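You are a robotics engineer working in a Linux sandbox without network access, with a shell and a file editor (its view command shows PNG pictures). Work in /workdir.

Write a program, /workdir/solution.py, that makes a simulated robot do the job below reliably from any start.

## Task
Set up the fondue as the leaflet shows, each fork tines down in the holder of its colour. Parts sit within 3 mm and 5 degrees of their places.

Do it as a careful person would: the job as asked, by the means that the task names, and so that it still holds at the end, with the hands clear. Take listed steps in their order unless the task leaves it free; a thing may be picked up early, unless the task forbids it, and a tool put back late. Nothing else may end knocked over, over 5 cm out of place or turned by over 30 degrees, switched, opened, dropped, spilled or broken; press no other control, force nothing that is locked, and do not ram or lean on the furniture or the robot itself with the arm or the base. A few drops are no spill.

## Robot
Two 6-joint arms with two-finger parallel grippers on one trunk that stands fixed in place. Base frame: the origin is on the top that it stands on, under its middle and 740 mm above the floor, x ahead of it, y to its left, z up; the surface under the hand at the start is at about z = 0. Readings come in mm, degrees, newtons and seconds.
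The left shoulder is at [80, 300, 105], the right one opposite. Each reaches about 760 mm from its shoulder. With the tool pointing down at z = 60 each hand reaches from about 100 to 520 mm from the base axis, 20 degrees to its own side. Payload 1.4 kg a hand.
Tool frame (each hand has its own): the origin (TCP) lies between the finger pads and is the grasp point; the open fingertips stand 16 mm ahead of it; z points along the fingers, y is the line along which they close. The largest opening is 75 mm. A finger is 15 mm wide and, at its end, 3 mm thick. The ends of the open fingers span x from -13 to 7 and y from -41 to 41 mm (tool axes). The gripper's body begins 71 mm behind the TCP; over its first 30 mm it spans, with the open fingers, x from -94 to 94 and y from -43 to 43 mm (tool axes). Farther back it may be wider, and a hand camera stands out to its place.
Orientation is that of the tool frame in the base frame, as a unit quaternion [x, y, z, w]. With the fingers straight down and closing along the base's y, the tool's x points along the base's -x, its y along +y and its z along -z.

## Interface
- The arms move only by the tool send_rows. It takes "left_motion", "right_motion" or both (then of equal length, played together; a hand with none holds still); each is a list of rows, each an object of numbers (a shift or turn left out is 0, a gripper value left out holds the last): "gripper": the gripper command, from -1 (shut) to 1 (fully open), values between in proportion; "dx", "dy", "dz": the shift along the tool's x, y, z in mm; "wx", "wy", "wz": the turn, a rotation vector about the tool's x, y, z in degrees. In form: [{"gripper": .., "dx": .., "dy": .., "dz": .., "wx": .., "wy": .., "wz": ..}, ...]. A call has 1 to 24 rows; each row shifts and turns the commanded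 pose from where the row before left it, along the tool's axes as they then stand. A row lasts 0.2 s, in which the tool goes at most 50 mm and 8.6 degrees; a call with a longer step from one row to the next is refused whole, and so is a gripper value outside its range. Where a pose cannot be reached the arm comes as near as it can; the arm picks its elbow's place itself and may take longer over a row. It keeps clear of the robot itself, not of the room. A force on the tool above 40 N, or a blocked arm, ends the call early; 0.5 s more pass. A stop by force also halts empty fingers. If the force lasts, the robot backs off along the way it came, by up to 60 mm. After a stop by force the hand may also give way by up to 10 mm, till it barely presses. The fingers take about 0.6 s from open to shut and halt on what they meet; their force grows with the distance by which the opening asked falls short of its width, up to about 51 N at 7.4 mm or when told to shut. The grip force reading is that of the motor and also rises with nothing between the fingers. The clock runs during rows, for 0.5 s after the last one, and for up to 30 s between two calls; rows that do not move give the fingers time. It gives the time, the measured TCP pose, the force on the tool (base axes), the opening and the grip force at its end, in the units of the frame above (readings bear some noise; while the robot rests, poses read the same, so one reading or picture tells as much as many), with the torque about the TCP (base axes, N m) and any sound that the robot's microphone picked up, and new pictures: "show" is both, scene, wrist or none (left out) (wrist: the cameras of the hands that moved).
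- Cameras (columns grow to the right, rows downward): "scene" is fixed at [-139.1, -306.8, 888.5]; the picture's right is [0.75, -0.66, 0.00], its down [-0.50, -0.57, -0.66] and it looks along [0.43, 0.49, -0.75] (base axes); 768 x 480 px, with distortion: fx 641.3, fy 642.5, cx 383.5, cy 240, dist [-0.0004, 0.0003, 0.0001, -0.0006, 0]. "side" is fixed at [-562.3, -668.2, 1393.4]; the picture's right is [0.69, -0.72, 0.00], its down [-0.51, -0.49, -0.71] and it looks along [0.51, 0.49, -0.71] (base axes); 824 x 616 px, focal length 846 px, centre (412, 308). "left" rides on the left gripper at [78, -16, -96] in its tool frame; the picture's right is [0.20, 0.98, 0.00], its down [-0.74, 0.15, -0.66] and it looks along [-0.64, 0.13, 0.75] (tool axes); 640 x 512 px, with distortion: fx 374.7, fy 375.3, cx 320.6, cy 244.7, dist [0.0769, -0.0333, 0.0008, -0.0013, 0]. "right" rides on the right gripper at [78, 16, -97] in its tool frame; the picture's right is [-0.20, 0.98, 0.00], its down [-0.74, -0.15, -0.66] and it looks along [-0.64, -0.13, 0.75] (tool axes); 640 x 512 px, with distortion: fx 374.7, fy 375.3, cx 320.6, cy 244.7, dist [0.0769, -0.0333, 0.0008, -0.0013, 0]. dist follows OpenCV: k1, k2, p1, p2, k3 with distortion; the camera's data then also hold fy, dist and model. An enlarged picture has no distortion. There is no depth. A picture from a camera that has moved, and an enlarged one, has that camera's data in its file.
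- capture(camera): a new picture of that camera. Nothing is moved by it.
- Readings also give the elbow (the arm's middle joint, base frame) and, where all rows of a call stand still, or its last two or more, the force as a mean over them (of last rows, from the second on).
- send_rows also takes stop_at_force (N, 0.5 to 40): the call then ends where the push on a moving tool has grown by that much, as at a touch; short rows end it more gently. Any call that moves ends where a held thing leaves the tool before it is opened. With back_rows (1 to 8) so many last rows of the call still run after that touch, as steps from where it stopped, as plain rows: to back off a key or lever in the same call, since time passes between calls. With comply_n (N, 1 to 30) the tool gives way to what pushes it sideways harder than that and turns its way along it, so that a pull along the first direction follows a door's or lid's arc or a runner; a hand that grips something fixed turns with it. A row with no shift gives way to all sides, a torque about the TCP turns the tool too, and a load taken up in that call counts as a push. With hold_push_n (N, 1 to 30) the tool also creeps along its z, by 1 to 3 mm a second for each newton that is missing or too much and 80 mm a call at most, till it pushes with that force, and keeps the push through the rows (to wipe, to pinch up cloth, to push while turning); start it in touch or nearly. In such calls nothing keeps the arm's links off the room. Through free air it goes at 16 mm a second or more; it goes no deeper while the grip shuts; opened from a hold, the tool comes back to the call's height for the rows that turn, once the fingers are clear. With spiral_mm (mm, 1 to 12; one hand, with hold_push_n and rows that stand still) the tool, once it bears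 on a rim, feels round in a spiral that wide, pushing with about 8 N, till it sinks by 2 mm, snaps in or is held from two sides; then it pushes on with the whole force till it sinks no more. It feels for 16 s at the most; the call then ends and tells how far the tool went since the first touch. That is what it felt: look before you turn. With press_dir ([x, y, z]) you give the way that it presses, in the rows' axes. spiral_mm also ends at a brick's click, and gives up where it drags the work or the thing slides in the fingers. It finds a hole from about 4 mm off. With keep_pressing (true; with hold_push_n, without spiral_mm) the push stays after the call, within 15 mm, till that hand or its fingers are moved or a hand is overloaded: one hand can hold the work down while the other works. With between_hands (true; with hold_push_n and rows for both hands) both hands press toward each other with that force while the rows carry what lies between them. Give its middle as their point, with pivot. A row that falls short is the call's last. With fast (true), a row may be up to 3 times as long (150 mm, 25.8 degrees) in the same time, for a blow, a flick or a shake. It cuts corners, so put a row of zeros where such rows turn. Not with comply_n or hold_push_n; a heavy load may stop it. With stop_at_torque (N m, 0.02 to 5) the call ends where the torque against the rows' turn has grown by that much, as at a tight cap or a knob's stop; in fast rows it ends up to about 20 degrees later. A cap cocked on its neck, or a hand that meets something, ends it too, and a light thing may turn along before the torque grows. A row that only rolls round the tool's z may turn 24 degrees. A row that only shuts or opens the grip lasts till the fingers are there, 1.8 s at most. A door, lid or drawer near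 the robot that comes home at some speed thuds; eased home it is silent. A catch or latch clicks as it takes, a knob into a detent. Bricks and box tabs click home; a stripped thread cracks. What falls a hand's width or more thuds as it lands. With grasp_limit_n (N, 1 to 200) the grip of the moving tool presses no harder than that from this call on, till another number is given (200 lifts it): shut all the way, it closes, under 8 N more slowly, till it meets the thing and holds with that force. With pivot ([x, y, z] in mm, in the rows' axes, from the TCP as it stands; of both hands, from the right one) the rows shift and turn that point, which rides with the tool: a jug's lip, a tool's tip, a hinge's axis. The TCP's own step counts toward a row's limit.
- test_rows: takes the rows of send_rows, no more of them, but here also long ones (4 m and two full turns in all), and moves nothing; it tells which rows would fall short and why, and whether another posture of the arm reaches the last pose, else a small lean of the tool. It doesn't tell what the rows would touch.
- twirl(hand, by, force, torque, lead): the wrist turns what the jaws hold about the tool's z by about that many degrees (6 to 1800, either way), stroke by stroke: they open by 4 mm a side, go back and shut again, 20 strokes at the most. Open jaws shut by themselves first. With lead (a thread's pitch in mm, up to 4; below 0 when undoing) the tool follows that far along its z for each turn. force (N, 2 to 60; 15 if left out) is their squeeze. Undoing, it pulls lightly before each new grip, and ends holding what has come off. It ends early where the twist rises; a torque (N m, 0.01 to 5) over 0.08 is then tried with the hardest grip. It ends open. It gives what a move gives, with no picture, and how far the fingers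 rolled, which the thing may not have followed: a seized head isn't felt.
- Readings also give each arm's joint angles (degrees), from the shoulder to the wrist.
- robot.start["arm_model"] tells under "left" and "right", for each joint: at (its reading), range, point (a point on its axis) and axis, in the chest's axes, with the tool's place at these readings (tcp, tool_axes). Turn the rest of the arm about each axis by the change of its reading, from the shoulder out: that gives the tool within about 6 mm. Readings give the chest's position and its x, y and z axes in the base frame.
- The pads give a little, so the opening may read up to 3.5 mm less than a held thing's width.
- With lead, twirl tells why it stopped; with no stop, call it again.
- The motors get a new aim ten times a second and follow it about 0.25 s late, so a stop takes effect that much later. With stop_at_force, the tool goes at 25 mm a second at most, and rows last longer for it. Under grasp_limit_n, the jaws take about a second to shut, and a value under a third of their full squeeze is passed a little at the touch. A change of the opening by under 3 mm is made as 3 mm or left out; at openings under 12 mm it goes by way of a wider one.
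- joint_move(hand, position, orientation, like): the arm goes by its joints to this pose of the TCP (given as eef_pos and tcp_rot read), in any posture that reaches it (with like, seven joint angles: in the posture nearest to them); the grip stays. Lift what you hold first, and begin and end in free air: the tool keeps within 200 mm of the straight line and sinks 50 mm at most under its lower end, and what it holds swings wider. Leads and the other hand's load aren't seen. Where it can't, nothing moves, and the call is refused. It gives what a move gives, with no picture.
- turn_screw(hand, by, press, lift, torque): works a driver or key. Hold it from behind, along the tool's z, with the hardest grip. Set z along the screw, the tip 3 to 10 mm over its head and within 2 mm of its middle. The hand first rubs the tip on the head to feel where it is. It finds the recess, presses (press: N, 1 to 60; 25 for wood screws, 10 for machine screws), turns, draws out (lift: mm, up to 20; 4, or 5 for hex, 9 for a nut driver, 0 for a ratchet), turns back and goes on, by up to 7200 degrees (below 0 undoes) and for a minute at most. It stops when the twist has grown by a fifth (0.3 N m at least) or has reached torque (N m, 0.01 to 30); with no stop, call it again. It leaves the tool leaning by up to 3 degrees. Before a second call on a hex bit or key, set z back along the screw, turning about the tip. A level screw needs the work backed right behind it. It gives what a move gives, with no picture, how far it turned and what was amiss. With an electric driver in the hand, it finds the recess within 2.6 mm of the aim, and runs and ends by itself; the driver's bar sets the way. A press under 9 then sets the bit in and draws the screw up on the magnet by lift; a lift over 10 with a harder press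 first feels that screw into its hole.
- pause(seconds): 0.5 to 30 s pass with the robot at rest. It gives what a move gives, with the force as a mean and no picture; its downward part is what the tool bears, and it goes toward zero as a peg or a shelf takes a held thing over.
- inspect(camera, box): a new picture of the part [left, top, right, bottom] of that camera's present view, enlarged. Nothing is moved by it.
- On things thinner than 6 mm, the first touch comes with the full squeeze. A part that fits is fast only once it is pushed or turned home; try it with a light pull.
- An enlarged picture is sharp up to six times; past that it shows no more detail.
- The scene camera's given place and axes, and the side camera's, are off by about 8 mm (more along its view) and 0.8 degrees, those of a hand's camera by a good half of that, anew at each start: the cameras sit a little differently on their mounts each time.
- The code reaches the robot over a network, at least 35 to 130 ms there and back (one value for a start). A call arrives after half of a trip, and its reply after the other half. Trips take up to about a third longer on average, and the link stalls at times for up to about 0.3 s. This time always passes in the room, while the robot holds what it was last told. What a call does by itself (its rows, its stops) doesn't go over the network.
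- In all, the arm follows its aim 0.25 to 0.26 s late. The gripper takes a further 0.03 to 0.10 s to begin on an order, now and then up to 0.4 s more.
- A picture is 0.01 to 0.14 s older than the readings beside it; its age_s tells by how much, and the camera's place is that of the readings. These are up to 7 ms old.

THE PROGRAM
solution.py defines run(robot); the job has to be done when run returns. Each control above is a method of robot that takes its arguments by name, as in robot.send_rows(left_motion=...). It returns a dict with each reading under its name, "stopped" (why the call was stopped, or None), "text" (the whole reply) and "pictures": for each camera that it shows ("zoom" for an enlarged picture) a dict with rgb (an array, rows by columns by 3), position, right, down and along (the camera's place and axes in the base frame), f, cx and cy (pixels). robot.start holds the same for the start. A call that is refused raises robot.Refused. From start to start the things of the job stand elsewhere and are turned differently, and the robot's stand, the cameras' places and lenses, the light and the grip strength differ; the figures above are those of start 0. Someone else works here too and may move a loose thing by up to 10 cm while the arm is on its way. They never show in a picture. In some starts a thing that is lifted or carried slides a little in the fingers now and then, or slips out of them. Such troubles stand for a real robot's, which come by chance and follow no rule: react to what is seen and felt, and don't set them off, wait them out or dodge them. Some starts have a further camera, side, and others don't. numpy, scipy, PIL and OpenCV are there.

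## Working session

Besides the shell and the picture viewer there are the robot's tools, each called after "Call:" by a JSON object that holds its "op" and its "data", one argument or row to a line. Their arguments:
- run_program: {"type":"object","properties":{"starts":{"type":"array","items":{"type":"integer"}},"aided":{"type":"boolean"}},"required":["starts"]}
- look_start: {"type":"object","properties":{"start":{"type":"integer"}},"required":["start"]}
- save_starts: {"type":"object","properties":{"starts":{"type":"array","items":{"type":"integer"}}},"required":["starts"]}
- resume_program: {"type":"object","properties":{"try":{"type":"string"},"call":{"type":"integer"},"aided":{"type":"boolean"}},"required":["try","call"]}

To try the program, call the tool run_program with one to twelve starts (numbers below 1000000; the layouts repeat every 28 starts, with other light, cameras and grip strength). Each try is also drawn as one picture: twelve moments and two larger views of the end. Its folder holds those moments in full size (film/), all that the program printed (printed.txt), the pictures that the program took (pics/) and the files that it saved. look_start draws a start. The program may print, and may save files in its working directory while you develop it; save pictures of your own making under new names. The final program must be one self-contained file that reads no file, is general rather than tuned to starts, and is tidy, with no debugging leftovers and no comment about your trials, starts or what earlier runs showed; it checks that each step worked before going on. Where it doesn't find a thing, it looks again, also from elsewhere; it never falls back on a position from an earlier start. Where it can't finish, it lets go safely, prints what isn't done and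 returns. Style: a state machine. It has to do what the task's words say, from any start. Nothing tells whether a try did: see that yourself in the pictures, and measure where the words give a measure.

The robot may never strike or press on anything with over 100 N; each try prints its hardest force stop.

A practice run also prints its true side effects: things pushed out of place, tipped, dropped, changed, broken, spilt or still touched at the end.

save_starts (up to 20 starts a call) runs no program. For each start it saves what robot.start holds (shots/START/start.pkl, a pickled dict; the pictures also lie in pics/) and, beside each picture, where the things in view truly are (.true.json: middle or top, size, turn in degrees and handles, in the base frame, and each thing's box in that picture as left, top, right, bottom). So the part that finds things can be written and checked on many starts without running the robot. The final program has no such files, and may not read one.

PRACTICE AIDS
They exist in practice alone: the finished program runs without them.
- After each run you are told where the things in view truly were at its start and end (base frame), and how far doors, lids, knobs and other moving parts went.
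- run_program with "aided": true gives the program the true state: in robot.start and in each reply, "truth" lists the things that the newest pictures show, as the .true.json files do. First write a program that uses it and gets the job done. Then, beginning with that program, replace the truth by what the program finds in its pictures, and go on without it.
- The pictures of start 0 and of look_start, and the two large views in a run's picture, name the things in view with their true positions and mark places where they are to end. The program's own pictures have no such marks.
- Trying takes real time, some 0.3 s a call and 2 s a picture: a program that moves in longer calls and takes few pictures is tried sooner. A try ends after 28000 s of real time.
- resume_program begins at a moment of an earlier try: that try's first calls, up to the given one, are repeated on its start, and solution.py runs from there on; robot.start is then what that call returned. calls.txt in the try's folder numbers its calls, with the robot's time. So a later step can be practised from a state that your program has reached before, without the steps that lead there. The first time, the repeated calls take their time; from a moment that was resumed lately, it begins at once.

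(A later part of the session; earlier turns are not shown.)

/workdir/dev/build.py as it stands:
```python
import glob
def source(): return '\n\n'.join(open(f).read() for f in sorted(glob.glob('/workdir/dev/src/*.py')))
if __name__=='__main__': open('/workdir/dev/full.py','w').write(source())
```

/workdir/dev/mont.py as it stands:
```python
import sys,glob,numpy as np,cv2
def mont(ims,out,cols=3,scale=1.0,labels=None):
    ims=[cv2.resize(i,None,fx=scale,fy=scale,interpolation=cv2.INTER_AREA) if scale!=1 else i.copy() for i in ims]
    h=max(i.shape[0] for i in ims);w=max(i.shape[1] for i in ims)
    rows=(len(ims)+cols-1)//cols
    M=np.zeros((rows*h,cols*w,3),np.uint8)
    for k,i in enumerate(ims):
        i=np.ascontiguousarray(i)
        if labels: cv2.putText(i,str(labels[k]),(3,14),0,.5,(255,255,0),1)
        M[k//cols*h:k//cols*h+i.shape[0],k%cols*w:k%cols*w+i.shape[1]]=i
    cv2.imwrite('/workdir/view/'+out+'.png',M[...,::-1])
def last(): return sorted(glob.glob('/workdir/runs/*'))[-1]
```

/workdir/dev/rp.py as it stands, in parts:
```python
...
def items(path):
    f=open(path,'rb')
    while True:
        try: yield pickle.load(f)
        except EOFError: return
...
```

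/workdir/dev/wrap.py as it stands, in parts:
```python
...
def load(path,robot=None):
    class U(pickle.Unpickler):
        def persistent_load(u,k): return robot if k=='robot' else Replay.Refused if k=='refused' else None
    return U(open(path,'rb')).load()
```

```bash
cd /workdir/dev/src; cat k_job.py
```

```text
# ---------------------------------------------------------------- taking hold of things and putting them down

class Hands(Planner):
    TOUCH = 24                                          # N; more than the joints' friction shows
    CLOSING = np.array([1.5, 1.5, 1.5, 2, 2, 2])        # how far a thing moves as fingers shut or open on it
    TUMBLE = np.array([9, 9, 6, 6, 6, 6])               # how far it may end from below where it fell onto its seat
    SLIDING = np.array([1.2, 0.1, 1.2, 0.3, 2, 0.7])    # how far it may creep in them, in the tool's axes

    def doubt_grip(self, arm, sigmas):
        reach = lever(arm.held.T[:3, 3] - (0, 0, 10))
        self.belief.loosen(arm.held.slots, reach @ np.diag(sigmas ** 2.0) @ reach.T)

    @staticmethod
    def gripping(arm):
        return max(arm.grip.width - 7, 0.8) < arm.gap < arm.grip.width + 4

    def mislay(self, thing):
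        """Notes that a thing may have fallen anywhere."""
        self.belief.hand_over(thing, None)
        thing.placed, thing.missing, thing.fallen = False, True, True

    def lose(self, arm):
        """Notes that what an arm held has fallen, perhaps onto its seat."""
        thing, arm.held = arm.held, None
        arm.bear(None)
        if thing.offset and norm(thing.world[:2, 3] - self.seat(thing)[:2, 3]) < 35:
            self.belief.hand_over(thing, self.slate)
            thing.T = at(*thing.T[:2, 3], thing.place[2]) @ rz(bearing(thing.T[:3, 0]))
            self.belief.loosen(thing.slots, self.TUMBLE)
        else:
            self.mislay(thing)
            thing.T = at(*carry(thing.world, thing.shape.middle)[:2], 0) @ thing.on_table

    def check_held(self, arm, sliding=1.0, witness=None):
        """Looks how a thing sits in the hand."""
        thing = arm.held
        for sigmas in (sliding * self.SLIDING, 4 * self.CLOSING):
            if not self.gripping(arm):
                raise Setback(f"the {thing.name} has slipped from the hand")
            self.doubt_grip(arm, sigmas)
            seen = {witness and self.look(witness, thing)[thing], self.look(arm)[thing]}
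            if False not in seen:
                return
        if True not in seen:
            raise Setback(f"the {thing.name} is not in the hand as it should be")

    def grasp(self, arm, thing, grip):
        """Brings the open fingers round a thing and shuts them; gives False if it turns out to lie elsewhere."""
        def aim(distance):
            return thing.world @ withdrawn(grip, distance)

        arm.rest(3, grip.opening)
        planned, seen = aim(0), []
        self.go(arm, arm.angles(aim(grip.depth + HOVER)))
        for distance, within in ((grip.depth + 5, 1.5), (3, 1.2), (0, 0.9)):
            seen.append(self.look(arm)[thing])
            if distance and (False in seen or True not in seen):
                thing.missing = thing.parent is None
                raise Setback(f"the {thing.name} is not where it was")
            if apart(planned, aim(0), 30) > 15:
                return False
            arm.settle(aim(distance), np.array([0, 0, 12]), within, stop_at_force=self.TOUCH)
        arm.rest(4, 0)
        arm.grip = grip
        if not self.gripping(arm):
            arm.rest(3, grip.opening)
            self.belief.loosen(thing.slots, 3 * self.CLOSING)
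            raise Setback(f"the fingers missed the {thing.name}")
        arm.held = thing
        self.belief.hand_over(thing, arm.tool)
        self.doubt_grip(arm, self.CLOSING)
        return True

    def withdraw(self, arm, thing, grip, gap):
        """Opens the fingers to a gap and draws them off a thing."""
        arm.rest(4, gap)
        arm.held = None
        arm.rebase()
        arm.draw_off(thing.world[:3, :3] @ grip.out * (grip.depth + HOVER))

    def line_up(self, arm, goal, depth, sure):
        """Glides a held thing down to just over its seat, which keeps the joints' friction steady; gives the arm that watches."""
        thing, watchers = arm.held, [self.other(arm)] * (sure < np.inf)
        witness = self.study(thing, watchers, sure)
        for within in (1.3, 1.6, 1.9, 2.2, 2.6):
            for height in (15, 11, 7):
                arm.bring(up(depth + height) @ goal())
            self.check_held(arm, 0.25, witness)
            witness = self.study(thing, watchers, 1.6 * sure) or witness
            error = arm.bring(up(depth + 3) @ goal())
            if norm(error[:2]) < within + 2 * (not watchers) and norm(error[3:]) < within:
                break
            arm.slide(up(depth + HOVER) @ goal() @ inv(thing.T))
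        else:
            raise Setback(f"the {thing.name} can't be lined up")
        return witness

    def lower(self, arm, goal, depth, resting):
        """Lowers a held thing into its seat in short steps, as long as it follows; near the end it takes its resting pose."""
        thing, height, step = arm.held, depth + 3, 5
        while height > 0:
            height, step = max(height - step, 0), 9 if 18 < height < depth - 10 else 5
            error = arm.bring(up(height) @ goal() @ (resting if height < 20 else np.eye(4)), 0.4, stop_at_force=self.TOUCH)
            if error[2] < -7 or norm(error[:2]) > 6:
                raise Setback(f"the {thing.name} does not go down")
        if error[2] > -3:
            arm.settle(goal() @ resting @ inv(thing.T), thing.T[:3, 3], 0.9, 3, stop_at_force=self.TOUCH)

    def release(self, arm, goal, parent):
        """Gives a thing's weight over to what it stands on and opens the fingers."""
        thing = arm.held
        grip, resting = self.present_grip(arm), up(np.clip(goal[2, 3] - thing.world[2, 3], -2, 0) - 1) @ arm.tool.world
        self.belief.hand_over(thing, parent)
        self.belief.loosen(thing.slots, self.CLOSING)
        arm.bear(None)
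        arm.slide(resting, pace=4)
        self.withdraw(arm, thing, grip, min(grip.width + 12, FULL_GAP))

    def put(self, arm, goal, depth=0, parent=None):
        """Brings what an arm holds into the pose that goal() gives, and leaves it there; gives the arm that watched."""
        thing, planned = arm.held, goal()
        self.go(arm, arm.angles(up(depth + HOVER) @ planned @ inv(thing.T)))
        self.check_held(arm)
        if parent and parent.missing or apart(planned, goal(), 30) > 15:
            raise Setback("the slate is not where it was")
        resting, sure, near = (thing.resting, thing.sure, thing.near) if parent else (np.eye(4), np.inf, np.inf)
        allowance = np.zeros(3)

        def aim():
            return at(*allowance) @ goal()

        for attempt in itertools.count():
            witness = self.line_up(arm, aim, depth, sure)
            self.lower(arm, aim, depth, resting)
            self.check_held(arm, 0.5, witness)
            miss = change(thing.world @ up(depth), goal() @ resting @ up(depth))
            if miss[2] < -max(3.5, depth / 6) or parent and norm(miss[:2]) > 4:
                raise Setback(f"the {thing.name} is not in its seat")
            if norm(miss[:2]) < near + 0.25 * attempt:
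                self.release(arm, goal(), parent)
                return witness
            allowance[:2] += 0.5 * miss[:2]
            arm.slide(up(depth + HOVER) @ aim() @ inv(thing.T))

    def put_away(self, arm, passing_on):
        """Sets what an arm holds down on a free spot, or else where it came from; tells whether there was such a spot."""
        thing = arm.held
        if thing in self.forks:
            thing.face(-UP)
        spot = self.best_spot(arm, thing, self.present_grip(arm), passing_on)
        self.park(self.other(arm))
        self.put(arm, lambda: thing.origin if spot is None else spot, thing.depth * (spot is None))
        if self.look(arm)[thing] and thing in self.stack and spot is not None:
            self.belief.level(thing, None, 0)
        return spot is not None

    def misfit(self, thing):
        """How far a thing is from sitting in its place, as a share of what is allowed."""
        off = norm(np.array([self.seat(thing)[:3, 3], carry(self.slate.world, thing.place)]) - thing.world[:3, 3]).max()
        lean = angle_between(thing.world[:3, 2], self.slate.world[:3, 2])
        spin = abs(wrap(bearing((inv(self.slate.world) @ thing.world)[:3, 0]), thing.period)) if thing.period > ROUND else 0
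        return max(off / 3, lean / 5, spin / 5)

    def sight(self, thing, haste):
        """Makes sure of a thing's pose on the slate."""
        self.study(thing, self.arms, haste * thing.sure)
        if self.vagueness(thing) > 3:
            self.mislay(thing)
            raise Setback(f"the {thing.name} is not to be seen in its place")

    def verify(self, thing, allowed):
        """Checks how a thing sits; the more setbacks it has had, the more is allowed."""
        if self.misfit(thing) > allowed - 0.25:
            self.study(thing, self.arms, thing.sure)
        thing.placed = self.misfit(thing) < allowed + 0.1 * min(self.setbacks[thing], 3)
        if not thing.placed:
            raise Setback(f"the {thing.name} does not sit right")


# ---------------------------------------------------------------- the job, as a state machine

class Job(Hands):
    """Each state is a method that gives the next one."""

    MOST_SETBACKS = 10                          # with any one thing
    SHOVE = np.array([1, 1, 0, 0, 0, 1])        # how far the pot may be pushed as it is covered

    def __init__(self, robot):
        super().__init__(robot)
        self.troubles = Setback, Stopped, robot.Refused, np.linalg.LinAlgError
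        self.setbacks = collections.Counter()
        self.pot, *self.covers = self.stack[3:]
        self.due = self.thing = self.arm = self.spin = None
        self.awake = self.regrip = False

    def run(self):
        state = self.wake
        while state:
            try:
                state = state()
            except self.troubles as trouble:
                print(f"Setback in {state.__name__}: {trouble}")
                self.setbacks[self.thing] += 1
                state = self.recover if self.setbacks[self.thing] < self.MOST_SETBACKS else self.give_up

    def wake(self):
        for arm in self.arms:
            arm.swing([arm.aimed() - (0, 30, 0, 0, 0, 0)], 0.8)
        for arm in self.arms:
            self.park(arm)
            for turn_aside in (-25, 25, 0):
                if self.sight_fingers(arm):
                    break
                self.go(arm, arm.aimed() + (0, 0, 0, 0, turn_aside, 0))
        self.awake = True
        return self.survey

    def survey(self):
        self.look_for(self.things)
        return self.choose

    def choose(self):
        self.due = due = next((thing for thing in (*self.stack, *self.forks) if not thing.placed), None)
        if due is None:
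            return self.review
        in_the_way = [thing for thing in self.stack[self.stack.index(due):] if thing.parent is self.slate] if due in self.stack else []
        self.arm = arm = next((arm for arm in self.arms if arm.held), None)
        self.thing = thing = arm.held if arm else [due, *in_the_way][-1]
        if not self.look_for([self.slate, thing]):
            raise Setback(f"the {thing.name if thing.missing else 'slate'} can't be found")
        if thing.offset is None:
            self.slate.missing = True
            raise Setback("the holders' colours are not clear")
        if arm is None:
            return self.check if thing.parent is self.slate and self.vagueness(thing) > 3 else self.pick
        self.spin = self.best_seating(arm, 2 * self.setbacks[thing]) if thing is due and not self.regrip else None
        if self.spin is not None:
            return self.place
        if arm.grip.kind == "offer" and self.best_taking(self.other(arm), thing)[0] < np.inf:
            return self.hand_over
        return self.set_down

    def pick(self):
        thing = self.thing
        thing.origin, thing.placed, self.regrip, seated = thing.world, False, False, thing.parent is self.slate
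        arm, grip = self.best_pick(thing, thing is self.due, 3 * self.setbacks[thing])
        self.park(self.other(arm))
        if self.grasp(arm, thing, grip):
            arm.bear(thing)
            arm.draw_off(UP * (HOVER + 15 + thing.depth * seated))
            self.check_held(arm)
        return self.choose

    def hand_over(self):
        giver, taker, fork = self.arm, self.other(self.arm), self.thing
        q, grip = self.best_meeting(giver, self.best_taking(taker, fork)[1])
        self.regrip = False
        self.park(taker)
        self.go(giver, q)
        self.check_held(giver)
        if self.grasp(taker, fork, grip):
            giver.bear(None)
            taker.bear(fork)
            self.withdraw(giver, fork, giver.grip, giver.grip.opening)
            self.check_held(taker, 1, giver)
            self.park(giver)
        return self.choose

    def set_down(self):
        self.thing.ferried += 1
        if not self.put_away(self.arm, True):
            raise Setback(f"no free spot for the {self.thing.name}")
        return self.choose

    def place(self):
        arm, thing = self.arm, self.thing
        self.park(self.other(arm))
        witness = self.put(arm, lambda: self.target(thing) @ self.spin, thing.depth, self.slate)
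        if thing in self.covers:
            self.belief.loosen(self.pot.slots, self.SHOVE)
        if witness:
            self.look(witness, thing)
        self.look(arm)
        return self.check

    def check(self):
        self.sight(self.thing, 1.3)
        if self.thing in self.covers:
            self.sight(self.pot, 1.6)
            self.verify(self.pot, self.pot.allowed + 0.15)
        self.verify(self.thing, self.thing.allowed)
        return self.choose

    def review(self):
        outer = [*self.stack[2:], *self.forks]
        for thing in outer:
            self.belief.loosen(thing.slots, self.CLOSING)
        for self.thing in reversed(outer):
            self.sight(self.thing, 2)
        for self.thing in outer:
            self.verify(self.thing, min(self.thing.allowed + 0.25, 1))
        return self.finish

    def recover(self):
        if not self.awake:
            return self.wake
        for arm in self.arms:
            arm.rest(2)
            if arm.held and arm.gap < max(arm.grip.width - 10, 0.8):
                self.lose(arm)
            if arm.held:
                self.belief.hand_over(arm.held, arm.tool)
                arm.bear(arm.held)
                self.regrip = arm.grip.kind != "take" and self.setbacks[arm.held] % 4 == 3
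            if self.room_to_move(arm, arm.aimed()[None])[0][0] < 10:
                rise = arm.held.depth + HOVER if arm.held else 40
                arm.swing([self.raised(arm, arm.aimed(), arm.tool.T[2, 3] + rise * share) for share in (0.3, 0.6, 1)], 0.3)
        return self.choose

    def finish(self):
        for arm in self.arms:
            self.park(arm)
        print("The fondue is set up.")

    def give_up(self):
        print("Not done:", ", ".join(thing.name for thing in (*self.stack, *self.forks) if not thing.placed))
        for arm in self.arms:
            with contextlib.suppress(*self.troubles):
                if arm.held:
                    self.put_away(arm, False)
            with contextlib.suppress(*self.troubles):
                if arm.held:
                    arm.slide(up(-carry(arm.held.world, arm.held.shape.surface)[:, 2].min()) @ arm.tool.world, stop_at_force=8)
            with contextlib.suppress(*self.troubles):
                if arm.held:
                    self.belief.hand_over(arm.held, None)
                    self.withdraw(arm, arm.held, arm.grip, arm.grip.opening)
                self.park(arm)


def run(robot):
    Job(robot).run()
```

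```bash
cd /workdir/dev; cat wrap.py; cat lg.py; cat ov.py; cat ed.py; head -c 7000 ../runs/016_start78/log.txt
```

```text
"""Runs the job with a log (log.txt), overlays (ov/) and a record of all replies (rec.pkl)."""
import sys,os,pickle,traceback,time,types
import numpy as np, cv2
import build
M=types.ModuleType('fullsnap'); sys.modules['fullsnap']=M; SRC=open(os.environ['SRC']).read() if os.environ.get('SRC') else build.source(); open('full_used.py','w').write(SRC) if os.getcwd().startswith('/workdir/runs') else None
exec(compile(SRC,'/workdir/dev/full.py','exec'),M.__dict__); globals().update({k:v for k,v in M.__dict__.items() if not k.startswith('__')})
np.set_printoptions(precision=1,suppress=True,linewidth=200)
NAMES={'slate':'fondue slate','burner':'fondue burner','flame ring':'flame ring','stand':'pot stand','pot':'fondue pot','splash guard':'splash guard','lid':'fondue lid',**{c+' fork':c+' fondue fork' for c in COLOURS}}
class Log:
    f=None; n=0; t=0
    @classmethod
    def w(c,*a): c.f.write('%4d %5.0f '%(c.n,c.t)+' '.join(map(str,a))+'\n'); c.f.flush()
def pack(r):
    r=dict(r)
    r['pictures']={k:{**p,'rgb':cv2.imencode('.png',p['rgb'],[cv2.IMWRITE_PNG_COMPRESSION,1])[1]} for k,p in r.get('pictures',{}).items()}; return r
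def unpack(r):
    r=dict(r); r['pictures']={k:{**p,'rgb':cv2.imdecode(p['rgb'],1)} for k,p in r['pictures'].items()}; return r
class Rec:
    def __init__(s,robot,record=True):
        s.r=robot; s.start=robot.start; s.Refused=robot.Refused; s.last=robot.start; s.truth={t['name']:t for t in robot.start.get('truth') or []}; s.fresh=set(); s.out=open('rec.pkl','wb') if record else None
        if record: pickle.dump(pack(robot.start),s.out)
    def send_rows(s,**o): return s.call('send_rows',o)
    def pause(s,**o): return s.call('pause',o)
    def capture(s,**o): return s.call('capture',o)
    def inspect(s,**o): return s.call('inspect',o)
    def call(s,name,o):
        Log.n+=1
        try: r=getattr(s.r,name)(**o)
        except s.Refused as e:
            Log.w('REFUSED',e); s.out and pickle.dump(dict(refused=str(e)),s.out); raise
        if 'left_force' in r: s.last=r; Log.t=r['time_s']
        if s.out: pickle.dump({**pack(r),'call':o,'name':name},s.out); s.out.flush()
        for t in r.get('truth') or []:
            old=s.truth.get(t['name']); held=[a for a in s.job.arms if a.held and NAMES[a.held.name]==t['name']]
            if not held and old and (norm(np.subtract(t['centre'],old['centre']))>1.9 or abs(t['tilt']-old['tilt'])>1.5): Log.w('   moved',t['name'],old['centre'],'->',t['centre'],'tilt',t['tilt'],'yaw',t['yaw'])
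        s.truth.update({t['name']:t for t in r.get('truth') or []}); s.fresh={t['name'] for t in r.get('truth') or []}
        if r.get('stopped'): n='left' if 'left_motion' in o else 'right'; Log.w('STOPPED',n,r['stopped'],r[n+'_force'])
        if r.get('sound'): Log.w('SOUND',r['sound'])
        return r
def draw(view,things,seen,g=.8):
    im=np.ascontiguousarray((255*(view.rgb/255.)**g).astype('uint8'))
    for t in things:
        for p in Trace(view,t,things,6).pixels: cv2.circle(im,(int(p[0]*16),int(p[1]*16)),10,(0,255,255) if t in seen else (255,0,255),-1,cv2.LINE_AA,4)
    return im
fits=[]
_init=M.Fit.__init__
def init(s,view,thing,*a,**k): _init(s,view,thing,*a,**k); fits.append(s)
M.Fit.__init__=init
_app=M.Arm.approach
def approach(s,goal,point,*a,**k):
    e=_app(s,goal,point,*a,**k); Log.w('   app',s.name[0],'z %.0f'%carry(goal,point)[2],'err',e,'trim',s.trim,'F',np.array(s.robot.last[s.name+'_force'])); return e
M.Arm.approach=approach
class Ev:
    f=None; depth=0; job=None
def names(J): return {**{t.name:t for t in J.things},**{a.name:a for a in J.arms},**{a.name+'.tool':a.tool for a in J.arms}}
def spy(cls,name):
    old=getattr(cls,name)
    def new(s,*a,**k):
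        top=Ev.depth==0 and Ev.f and Ev.job; n=Log.n
        if top and name!='look':
            N={id(v):k for k,v in names(Ev.job).items()}
            pickle.dump((name,n,N.get(id(s)),[] if name=='note' else [('@',N[id(x)]) if id(x) in N else x for x in a]),Ev.f)
        Ev.depth+=1
        try: return old(s,*a,**k)
        finally: Ev.depth-=1
    setattr(cls,name,new)
for c,n in((M.Arm,'note'),(M.Arm,'bear'),(M.Belief,'loosen'),(M.Belief,'hand_over'),(M.Belief,'level')): spy(c,n)
class Dev(M.Job):
    pictures=True
    def snap(s,name):
        if name in('choose','wake','recover'): return
        os.makedirs('snap',exist_ok=True)
        class P(pickle.Pickler):
            def persistent_id(p,o): return 'robot' if o is s.robot else 'refused' if o is s.robot.Refused else 'none' if isinstance(o,M.View) else None
        with open('snap/%04d_%s.pkl'%(Log.n,name),'wb') as f: P(f).dump(s.__dict__ if False else s)
    def __init__(s,robot): s.robot=robot; robot.job=s; super().__init__(robot); Ev.job=s
    def view(s,arm,bl,focus=None):
        s.lastview=super().view(arm,bl,focus)
        if s.looking:
            Ev.f and (pickle.dump(('look',Log.n,arm.name,[('@',focus.name) if focus else None]),Ev.f),Ev.f.flush()); Ev.depth+=1
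        return s.lastview
    looking=False
    def look(s,arm,focus=None):
        fits.clear(); before={t:t.missing for t in s.things}; s.looking=True; d=Ev.depth
        try: verdicts=super().look(arm,focus)
        finally: s.looking=False; Ev.depth=d
        v=s.lastview; items=[]; seen=[t for t in s.things if verdicts[t]]
        for t in s.things:
            f=[f for f in fits if f.thing is t and f.count>=8]
            if f and (t in(s.thing,s.slate) or t not in seen and f[-1].count>=20 or before[t]):
                items.append('%s%s %d/%.2f'%('' if t in seen else '!',t.name[:5],f[-1].count,f[-1].share)+(' %s'%f[-1].step if t is s.thing and not before[t] else '')+(' MISSING' if t.missing else ' found' if before[t] else ''))
        t=s.thing; T=s.robot.truth
        if t and NAMES[t.name] in s.robot.fresh: items.append('err %s tilt %.1f/%s'%(carry(t.world,(0,0,78.5 if t in s.forks else t.shape.high[2]/2))-T[NAMES[t.name]]['centre'],angle_between(t.world[:3,2],UP),T[NAMES[t.name]]['tilt']))
        if 'fondue slate' in s.robot.fresh and s.slate in seen: items.append('serr %s'%(carry(s.slate.world,(0,0,34))-T['fondue slate']['centre']))
        if t and t.offset and t.known and norm(s.seat(t)[:3,3]-t.world[:3,3])<100: items.append('vg %.2f'%s.vagueness(t))
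        Log.w('  look',arm.name[0],'gap %.1f'%arm.gap+(' z%.1f d%d e%d'%(v.f[0]/375,norm(v.world[:3,3]-focus.world[:3,3]),90-angle_between(v.world[:3,3]-focus.world[:3,3],UP)) if focus and v else ''),'; '.join(items))
        if s.pictures:
            os.makedirs('ov',exist_ok=True); cv2.imwrite('ov/%04d.jpg'%Log.n,draw(v,s.standing(),seen)[...,::-1],[cv2.IMWRITE_JPEG_QUALITY,88])
        return verdicts
    def grasp(s,arm,thing,grip):
        T=thing.world@grip.pose; Log.w(' grasp',arm.name,thing.name,grip.kind,'tilt %.0f'%angle_between(T[:3,2],-UP),'at',T[:3,3],'q',arm.angles(T)); r=super().grasp(arm,thing,grip); Log.w(' grasped',r,'gap',arm.gap); return r
    def put(s,arm,goal,depth=0,parent=None):
        Log.w(' put',arm.name,arm.held.name,'at',goal()[:3,3],'q',arm.angles(goal()@inv(arm.held.T))); Log.goal=goal; return super().put(arm,goal,depth,parent)
    def withdraw(s,arm,thing,*a):
        if s.arm is arm and s.state!='hand_over': Log.w(' release: off goal',change(Log.goal(),thing.world),s.true_error(thing) if thing.parent else '')
        return super().withdraw(arm,thing,*a)
    def misfit(s,thing): r=super().misfit(thing); Log.w(' MISFIT',thing.name,'%.2f'%r,change(s.seat(thing),thing.world),'abs',(inv(s.slate.world)@thing.world)[:3,3]-thing.place,s.true_error(thing)); return r
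    def best_outlook(s,arm,thing,eyes): r=super().best_outlook(arm,thing,eyes); Log.w('  outlook',arm.name[0],'%.2f'%r[0]); return r
    def true_error(s,thing):
        T=s.robot.truth; a,b=T.get(NAMES[thing.name]),T.get('fondue slate')
        if not(a and b and thing.offset): return ''
        return 'TRUE %s tilt %s'%(carry(inv(at(*b['centre'][:2],0)@rz(b['yaw'])),a['centre'])-thing.place-(0,0,78.5 if thing in s.forks else thing.shape.high[2]/2),a['tilt'])
for name in 'wake survey choose pick hand_over set_down place recover finish give_up review check'.split():
    def make(name):
        def state(s):
            s.state=name; s.snap(name)
            if name!='choose': Log.w(name.upper(),s.thing.name if s.thing else '')
            try: return getattr(M.Job,name)(s)
            except s.troubles as e: Log.w('SETBACK',name,type(e).__name__,e); raise
        state.__name__=name; return state
    if hasattr(M.Job,name): setattr(Dev,name,make(name))
def run(robot,cls=Dev):
    Log.f=open('log.txt','w'); Log.n=0; Ev.f=open('events.pkl','wb'); Ev.job=None
    R=Rec(robot)
    try: cls(R).run()
    except Exception: Log.w(traceback.format_exc()); print('CRASH')
class Replay:
    class Refused(Exception): pass
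    class End(BaseException): pass
    def __init__(s,d,until=10**9): s.f=open(d+'/rec.pkl','rb'); s.start=unpack(pickle.load(s.f)); s.n=0; s.until=until
    def send_rows(s,**o):
        s.n+=1
        if s.n>s.until: raise s.End
        try: r=pickle.load(s.f)
        except EOFError: raise s.End
        if 'refused' in r: raise s.Refused(r['refused'])
        assert r['call'].keys()==o.keys(),('diverged',s.n,r['call'].keys(),o.keys())
        return unpack(r)
    pause=capture=inspect=send_rows

def load(path,robot=None):
    class U(pickle.Unpickler):
        def persistent_load(u,k): return robot if k=='robot' else Replay.Refused if k=='refused' else None
    return U(open(path,'rb')).load()
import sys,glob,re
# lg.py START from to  (newest run of that start)
d=sorted(glob.glob('/workdir/runs/*_start'+sys.argv[1]))[-1]; a,b=int(sys.argv[2]),int(sys.argv[3]); w=int(sys.argv[4]) if len(sys.argv)>4 else 200
for l in open(d+'/log.txt'):
    try: n=int(l[:4])
    except ValueError: print(l,end=''); continue
    if a<=n<=b and 'moved leaflet' not in l: print(re.sub(r'\[ ','[',re.sub(r' +',' ',l.strip()))[:w])
import sys,cv2,glob
from mont import mont
d=sys.argv[1]; d=d if '/' in d else sorted(glob.glob('/workdir/runs/*_start'+d))[-1]
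ns=sys.argv[2:]; ims=[cv2.imread('%s/ov/%04d.jpg'%(d,int(n)))[...,::-1] for n in ns]
mont(ims,'a',2 if len(ns)<=4 else 3,1 if len(ns)<=4 else .8,ns)
def sub(f,a,b,n=1):
    p=f if '/' in f else '/workdir/dev/src/'+f
    s=open(p).read(); assert s.count(a)>=1,(f,a); assert n==0 or s.count(a)==n,(f,a,s.count(a)); open(p,'w').write(s.replace(a,b))
def between(f,a,b,new):
    p=f if '/' in f else '/workdir/dev/src/'+f
    s=open(p).read(); assert s.count(a)==1,(f,a,s.count(a)); i=s.index(a); j=s.index(b,i+1) if b else len(s); open(p,'w').write(s[:i]+new+s[j:])
   0     0 WAKE 
   1     2    moved leaflet [644.0, 232.0, 133.0] -> [394.0, -496.0, 133.0] tilt 0 yaw -109.0
  22    22 SURVEY 
  26    30   look l gap 10.0 stand 147/0.99 found
  29    37   look l gap 10.0 
  30    42    moved leaflet [394.0, -496.0, 133.0] -> [644.0, 232.0, 133.0] tilt 0 yaw -109.0
  31    42    moved leaflet [644.0, 232.0, 133.0] -> [394.0, -496.0, 133.0] tilt 0 yaw -109.0
  32    42    moved leaflet [644.0, 232.0, 133.0] -> [394.0, -496.0, 133.0] tilt 0 yaw -109.0
  32    42   look l gap 10.0 !stand 31/0.94
  33    49    moved leaflet [644.0, 232.0, 133.0] -> [394.0, -496.0, 133.0] tilt 0 yaw -109.0
  34    50    moved leaflet [394.0, -496.0, 133.0] -> [644.0, 232.0, 133.0] tilt 0 yaw -109.0
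  35    50    moved leaflet [394.0, -496.0, 133.0] -> [644.0, 232.0, 133.0] tilt 0 yaw -109.0
  35    50   look l gap 10.0 
  40    64   look r gap 10.0 splas 170/0.91 found; lid 69/1.00 found
  44    75   look l gap 10.0 
  48    86   look r gap 10.0 !splas 158/0.53; blue  35/0.89 found; yello 39/0.90 found; white 38/0.84 found
  52    97   look l gap 10.0 !splas 36/0.56; !blue  47/0.60 MISSING; !yello 53/0.58 MISSING; !white 49/0.53 MISSING
  55   104   look l gap 10.0 !stand 27/0.96; !blue  18/0.44 MISSING; !yello 18/0.11 MISSING; !white 18/0.11 MISSING
  59   115   look l gap 10.0 
  64   130   look l gap 10.0 
  69   145   look r gap 10.0 !yello 19/0.89 MISSING
  72   154   look r gap 10.0 slate 319/0.95 found; serr [9.7 1.2 0. ]
  76   164   look r gap 10.0 slate 118/0.89; pot 138/0.83 found; blue  53/0.89 found; green 53/0.85 found; white 38/0.79 found; serr [ 2.  3. -0.]
  82   180   look l gap 10.0 !slate 77/0.17; !pot 51/0.82; !lid 56/0.93 MISSING; !blue  47/0.60 MISSING; !yello 46/0.61 MISSING; !green 48/0.60 MISSING; !white 49/0.35 MISSING; err [-294. -384.    0.] tilt 0.0/0
  85   186   look l gap 10.0 !slate 305/0.66 MISSING; !stand 101/1.00; err [-294. -384.    0.] tilt 0.0/0
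  88   200    moved leaflet [394.0, -496.0, 133.0] -> [644.0, 232.0, 133.0] tilt 0 yaw -109.0
  91   204   look r gap 10.0 slate 227/0.95 found; blue  44/0.91 found; yello 56/0.89 found; !green 19/1.00 MISSING; white 54/0.91 found; err [-294. -384.    0.] tilt 0.0/0; serr [1.3 2.4 0. ]
  94   208   look r gap 10.0 slate 100/0.92; lid 44/0.98 found; green 53/0.92 found; err [-294. -384.    0.] tilt 0.0/0; serr [ 1.3  2.6 -0. ]
  95   214    moved leaflet [644.0, 232.0, 133.0] -> [394.0, -496.0, 133.0] tilt 0 yaw -109.0
  99   222   look l gap 10.0 !slate 154/0.83; !stand 87/0.97; err [-294. -384.    0.] tilt 0.0/0
 103   232   look r gap 10.0 slate 344/0.92; burne 71/0.90 found; err [-1.6  2.3 -0. ] tilt 0.0/0; serr [1.4 2.6 0. ]
 103   232 PICK burner
 104   238  grasp left burner top tilt 10 at [290.8 385.4  26. ] q [ 20.5   0.1 128.7  42.3  -1.9  -9.3]
 108   243   look l gap 75.1 slate 105/0.75; !burne 248/0.39 [ 0.6  1.3 -0.7 -0.1 -0.1  0. ] MISSING; err [-1.6  2.  -0. ] tilt 0.0/0; serr [1.5 2.3 0. ]
 108   243 SETBACK pick Setback the burner is not where it was
 108   243 RECOVER burner
 114   253   look l gap 9.5 slate 81/0.83; !burne 130/0.22 MISSING; err [-2.2  2.1 -0. ] tilt 0.0/0; serr [1.  2.4 0. ]
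 117   259   look l gap 9.5 slate 207/0.79; !burne 111/0.22 MISSING; err [-3.1  2.4 -0. ] tilt 0.0/0; serr [0.3 2.7 0. ]
 122   272   look l gap 9.5 !slate 12/0.83; !burne 24/0.17 MISSING; err [-3.1  2.1 -0. ] tilt 0.0/0
 124   283    moved leaflet [394.0, -496.0, 133.0] -> [644.0, 232.0, 133.0] tilt 0 yaw -109.0
 126   284   look r gap 10.0 slate 353/0.91; burne 88/0.94 found; err [-2.5  1.8 -0. ] tilt 0.0/0; serr [0.4 2.1 0.2]
 126   284 PICK burner
 127   290    moved leaflet [644.0, 232.0, 133.0] -> [394.0, -496.0, 133.0] tilt 0 yaw -109.0
 127   290  grasp left burner top tilt 10 at [290.  384.9  25.9] q [ 20.4  -0.5 128.6  43.   -1.7  -9.4]
 131   296   look l gap 75.1 slate 106/0.73; !burne 242/0.35 [ 0.1  0.9 -1.  -0.2  0.   0.1] MISSING; err [-2.4  1.6 -0. ] tilt 0.0/0; serr [0.5 2.  0.2]
 131   296 SETBACK pick Setback the burner is not where it was
 131   296 RECOVER burner
 137   306   look l gap 10.0 !slate 116/0.59; !burne 118/0.23 MISSING; flame 118/0.96 found; err [-2.5  1.8 -0. ] tilt 0.0/0
 140   310   look l gap 10.0 slate 345/0.65; !burne 64/0.12 MISSING; !flame 32/0.16; err [-3.8  2.1 -0. ] tilt 0.0/0; serr [-0.5  2.4  0.2]
 143   325    moved leaflet [394.0, -496.0, 133.0] -> [644.0, 232.0, 133.0] tilt 0 yaw -109.0
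 145   326   look r gap 10.0 slate 264/0.92; burne 109/0.93 found; err [-3.6  2.  -0. ] tilt 0.0/0; serr [-0.4  2.3  0.2]
 145   326 PICK burner
 146   333    moved leaflet [644.0, 232.0, 133.0] -> [394.0, -496.0, 133.0] tilt 0 yaw -109.0
 146   333  grasp left burner top tilt 20 at [288.1 382.1  26.4] q [ 16.8  -8.3 135.8  38.5 -13.7 -41.3]
 150   338   look l gap 74.8 slate 45/0.98; !burne 247/0.51 [ 0.1  0.3 -0.2 -0.5  0.1 -0.2] MISSING; err [-3.7  2.5 -0. ] tilt 0.0/0; serr [-0.5  2.8  0.2]
 150   338 SETBACK pick Setback the burner is not where it was
 150   338 RECOVER burner
 157   350   look l gap 9.7 slate 105/0.81; !burne 108/0.53 MISSING; err [-3.7  2.6 -0. ] tilt 0.0/0; serr [-0.5  2.8  0.2]
 158   354    moved leaflet [394.0, -496.0, 133.0] -> [644.0, 232.0, 133.0] tilt 0 yaw -109.0
 159   355    moved leaflet [394.0, -496.0, 133.0] -> [644.0, 232.0, 133.0] tilt 0 yaw -109.0
 160   355    moved leaflet [394.0, -496.0, 133.0] -> [644.0, 232.0, 133.0] tilt 0 yaw -109.0
 160   355   look l gap 9.7 !slate 140/0.42; !burne 113/0.37 MISSING; err [-3.7  2.2 -0. ] tilt 0.0/0
 163   358   look l gap 9.7 !slate 270/0.60; !burne 132/0.23 MISSING; err [-3.8  2.3 -0. ] tilt 0.0/0
 168   372   look l gap 9.7 !slate 424/0.56; err [-3.8  2.3 -0. ] tilt 0.0/0
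 172   381   look l gap 9.7 !slate 10/1.00; !burne 30/0.23 MISSING; err [-3.8  2.3 -0. ] tilt 0.0/0
 176   393   look r gap 10.0 slate 190/0.93; !flame 100/0.54 MISSING; err [-3.8  2.3 -0. ] tilt 0.0/0; serr [-0.6  2.5  0.2]
 181   408   look l gap 9.7 slate 63/0.92; !burne 90/0.18 MISSING; !flame 113/0.13 MISSING; err [-3.8  2.3 -0. ] tilt 0.0/0; serr [-0.6  2.5  0.2]
 185   418   look l gap 9.7 !slate 17/0.71; !splas 139/0.17 MISSING; !lid 72/0.47 MISSING; !yello 56/0.52; err [-3.8  2.3 -0. ] tilt 0.0/0
 188   424   look l gap 9.7 !slate 109/0.66; flame 62/0.89 found; !pot 102/0.73 MISSING; !splas 60/0.48 MISSING; !blue  42/0.79 MISSING; !yello 47/0.70 MISSING; !green 42/0.62 MISSING; !white 47/0.77 MISSING; err [-3.7  2.3 -0. ] tilt 0.0/0
 192   436   look l gap 9.7 !slate 8/1.00; err [-3.7  2.3 -0. ] tilt 0.0/0
 194   447    moved leaflet [394.0, -496.0, 133.0] -> [644.0, 232.0, 133.0] tilt 0 yaw -109.0
 196   448   look r gap 10.0 slate 339/0.91; !burne 8/0.62 MISSING; pot 39/0.90 found; lid 21/1.00 found; err [-3.8  2.2 -0. ] tilt 0.0/0; serr [-0.6  2.4  0.2]
 198   459    moved leaflet [644.0, 232.0, 133.0] -> [394.0, -496.0, 133.0] tilt 0 yaw -109.0
 200   460   look r gap 10.0 splas 188/0.81 found; blue  20/0.75 found; yello 28/0.89 found; green 21/0.86 found; white 22/0.77
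```

```bash
cd /workdir/dev; python ov.py 78 26 52 82 85 108 140
```

```text
(no output)
```

View /workdir/view/a.png

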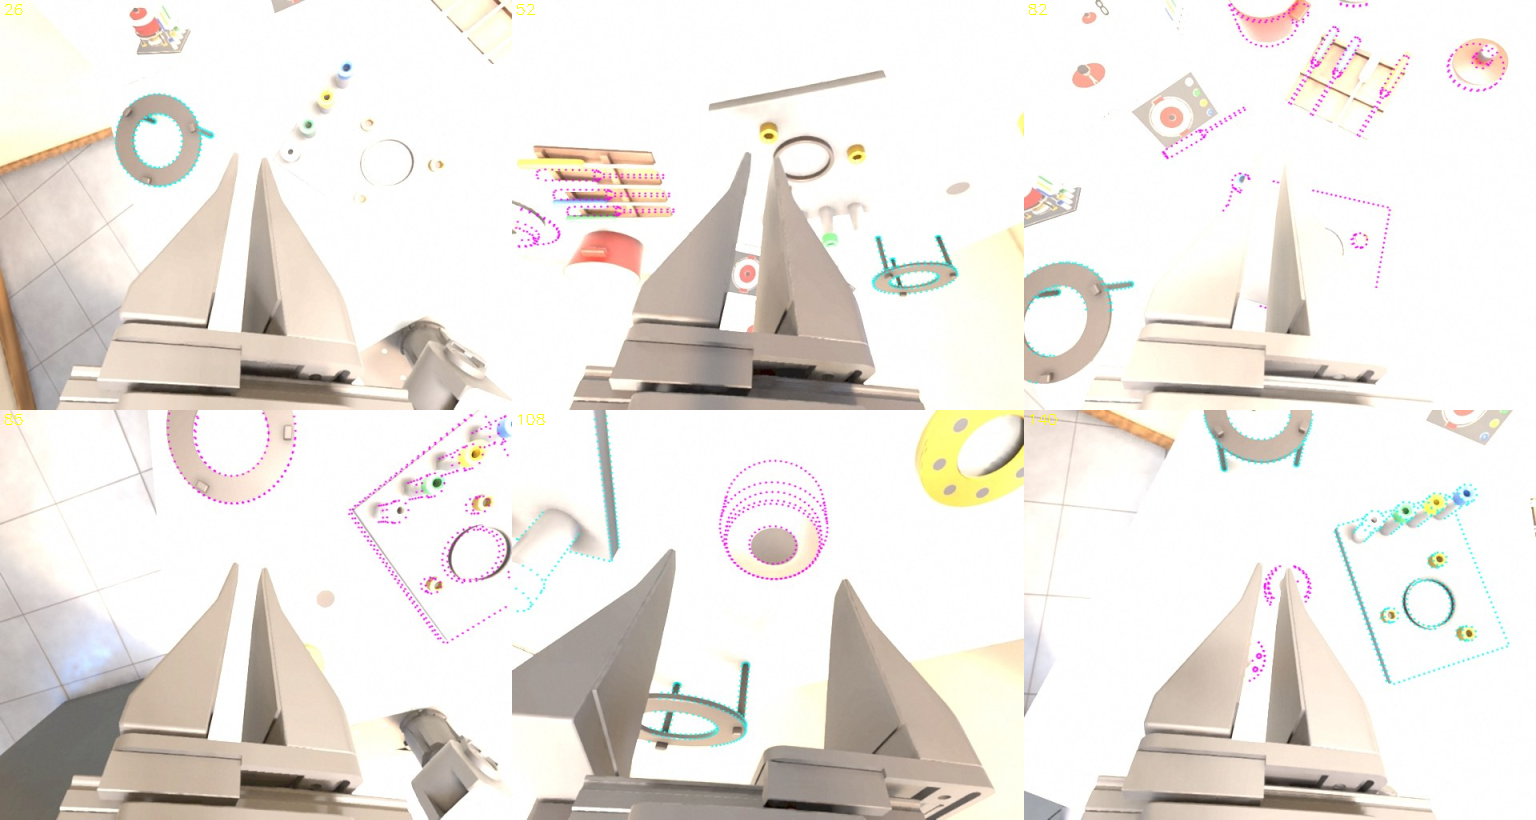

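```bash
cd /workdir/dev; cat > sat.py <<'E'
import glob,pickle,sys,os,numpy as np,cv2
from wrap import unpack
for d in sorted(glob.glob('/workdir/runs/01[2-9]_start*')):
    if not os.path.exists(d+'/rec.pkl'): continue
    f=open(d+'/rec.pkl','rb'); S={'left':[],'right':[]}; n=0
    while n<160:
        try: r=pickle.load(f)
        except EOFError: break
        n+=1
        for k,p in r.get('pictures',{}).items():
            if k in S and n>22:
                im=cv2.imdecode(p['rgb'],1)[:200]; S[k].append((np.median(im.mean(2)),(im.min(2)>=250).mean()))
    print(d[-12:],*['%s med %3.0f sat %.2f max %.2f (%d) |'%(k[0],*np.median(v,0),np.max(v,0)[1],len(v)) if v else k[0]+' none' for k,v in S.items()])
E
python sat.py; cat > raw.py <<'E'
import glob,pickle,sys,numpy as np,cv2
from mont import mont
d=sorted(glob.glob('/workdir/runs/*_start'+sys.argv[1]))[-1]; ns=[int(a) for a in sys.argv[2:]]
f=open(d+'/rec.pkl','rb'); ims=[];lab=[]
for n in range(max(ns)+1):
    r=pickle.load(f)
    if n in ns:
        for k,p in r['pictures'].items(): ims.append(cv2.resize(cv2.imdecode(p['rgb'],1),(640,512))); lab.append('%d %s'%(n,k))
mont(ims,'a',2 if len(ims)<=4 else 3,1 if len(ims)<=4 else .8,lab)
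E
python raw.py 78 0 103 108
```

```text
/012_start44 l med  93 sat 0.00 max 0.00 (30) | r med 104 sat 0.00 max 0.00 (6) |
/012_start46 l med  90 sat 0.00 max 0.01 (30) | r med 117 sat 0.00 max 0.00 (6) |
/012_start51 l med  61 sat 0.00 max 0.00 (33) | r med 117 sat 0.00 max 0.00 (7) |
/012_start53 l med  88 sat 0.00 max 0.00 (30) | r med 107 sat 0.00 max 0.00 (4) |
/012_start54 l med 200 sat 0.00 max 0.00 (5) | r med 150 sat 0.00 max 0.01 (4) |
/012_start57 l med  87 sat 0.00 max 0.00 (33) | r med 109 sat 0.00 max 0.00 (4) |
/012_start59 l med  97 sat 0.00 max 0.00 (31) | r med  88 sat 0.00 max 0.01 (5) |
/012_start60 l med  75 sat 0.00 max 0.00 (31) | r med 122 sat 0.00 max 0.01 (6) |
/012_start61 l med  76 sat 0.00 max 0.00 (26) | r med  72 sat 0.00 max 0.00 (12) |
/012_start63 l med  96 sat 0.00 max 0.00 (31) | r med 132 sat 0.00 max 0.00 (5) |
/012_start66 l med  85 sat 0.00 max 0.00 (28) | r med  96 sat 0.00 max 0.00 (8) |
/012_start67 l med  94 sat 0.00 max 0.01 (27) | r med  85 sat 0.00 max 0.00 (9) |
/014_start44 l med  87 sat 0.00 max 0.01 (10) | r med  72 sat 0.00 max 0.06 (13) |
/014_start57 l med  85 sat 0.00 max 0.00 (23) | r med 179 sat 0.00 max 0.00 (2) |
/014_start59 l med 116 sat 0.00 max 0.00 (11) | r med 101 sat 0.00 max 0.01 (12) |
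/014_start66 l med 101 sat 0.00 max 0.00 (21) | r med 136 sat 0.00 max 0.00 (7) |
/015_start58 l med 102 sat 0.00 max 0.00 (24) | r med 142 sat 0.00 max 0.00 (2) |
/015_start62 l med  79 sat 0.00 max 0.00 (23) | r med 125 sat 0.00 max 0.00 (3) |
/015_start64 l med  82 sat 0.00 max 0.00 (24) | r med 133 sat 0.00 max 0.00 (2) |
/015_start65 l med 138 sat 0.00 max 0.14 (23) | r med 152 sat 0.00 max 0.00 (6) |
/015_start68 l med 100 sat 0.00 max 0.00 (25) | r med 122 sat 0.00 max 0.00 (2) |
/015_start69 l med  74 sat 0.00 max 0.00 (24) | r med 123 sat 0.00 max 0.00 (3) |
/015_start70 l med  71 sat 0.00 max 0.00 (23) | r med 157 sat 0.00 max 0.01 (3) |
/015_start71 l med  66 sat 0.00 max 0.00 (25) | r med 151 sat 0.00 max 0.01 (2) |
/015_start73 l med 116 sat 0.00 max 0.01 (21) | r med 162 sat 0.00 max 0.00 (3) |
/015_start75 l med 114 sat 0.00 max 0.00 (20) | r med 181 sat 0.00 max 0.01 (6) |
/015_start76 l med 120 sat 0.00 max 0.01 (23) | r med 145 sat 0.00 max 0.01 (6) |
/015_start77 l med  88 sat 0.00 max 0.00 (23) | r med 142 sat 0.00 max 0.00 (3) |
016_start101 l med 105 sat 0.00 max 0.00 (22) | r med 142 sat 0.00 max 0.00 (6) |
016_start103 l med  64 sat 0.00 max 0.00 (22) | r med 114 sat 0.00 max 0.00 (2) |
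016_start104 l med 129 sat 0.00 max 0.01 (24) | r med 184 sat 0.00 max 0.02 (4) |
016_start105 l med  95 sat 0.00 max 0.00 (22) | r med 153 sat 0.00 max 0.00 (3) |
/016_start78 l med 255 sat 0.81 max 0.93 (21) | r med 122 sat 0.00 max 0.01 (11) |
/016_start79 l med  84 sat 0.00 max 0.00 (22) | r med 142 sat 0.00 max 0.00 (4) |
/016_start80 l med  92 sat 0.00 max 0.00 (24) | r med 130 sat 0.00 max 0.00 (2) |
/016_start83 l med 105 sat 0.00 max 0.01 (23) | r med 142 sat 0.00 max 0.01 (6) |
/016_start84 l med  89 sat 0.00 max 0.00 (26) | r med 140 sat 0.00 max 0.00 (2) |
/016_start88 l med  63 sat 0.00 max 0.00 (24) | r med 112 sat 0.00 max 0.00 (2) |
/016_start93 l med  77 sat 0.00 max 0.00 (23) | r med 123 sat 0.00 max 0.00 (2) |
/016_start97 l med 117 sat 0.00 max 0.01 (23) | r med 158 sat 0.00 max 0.01 (2) |
```

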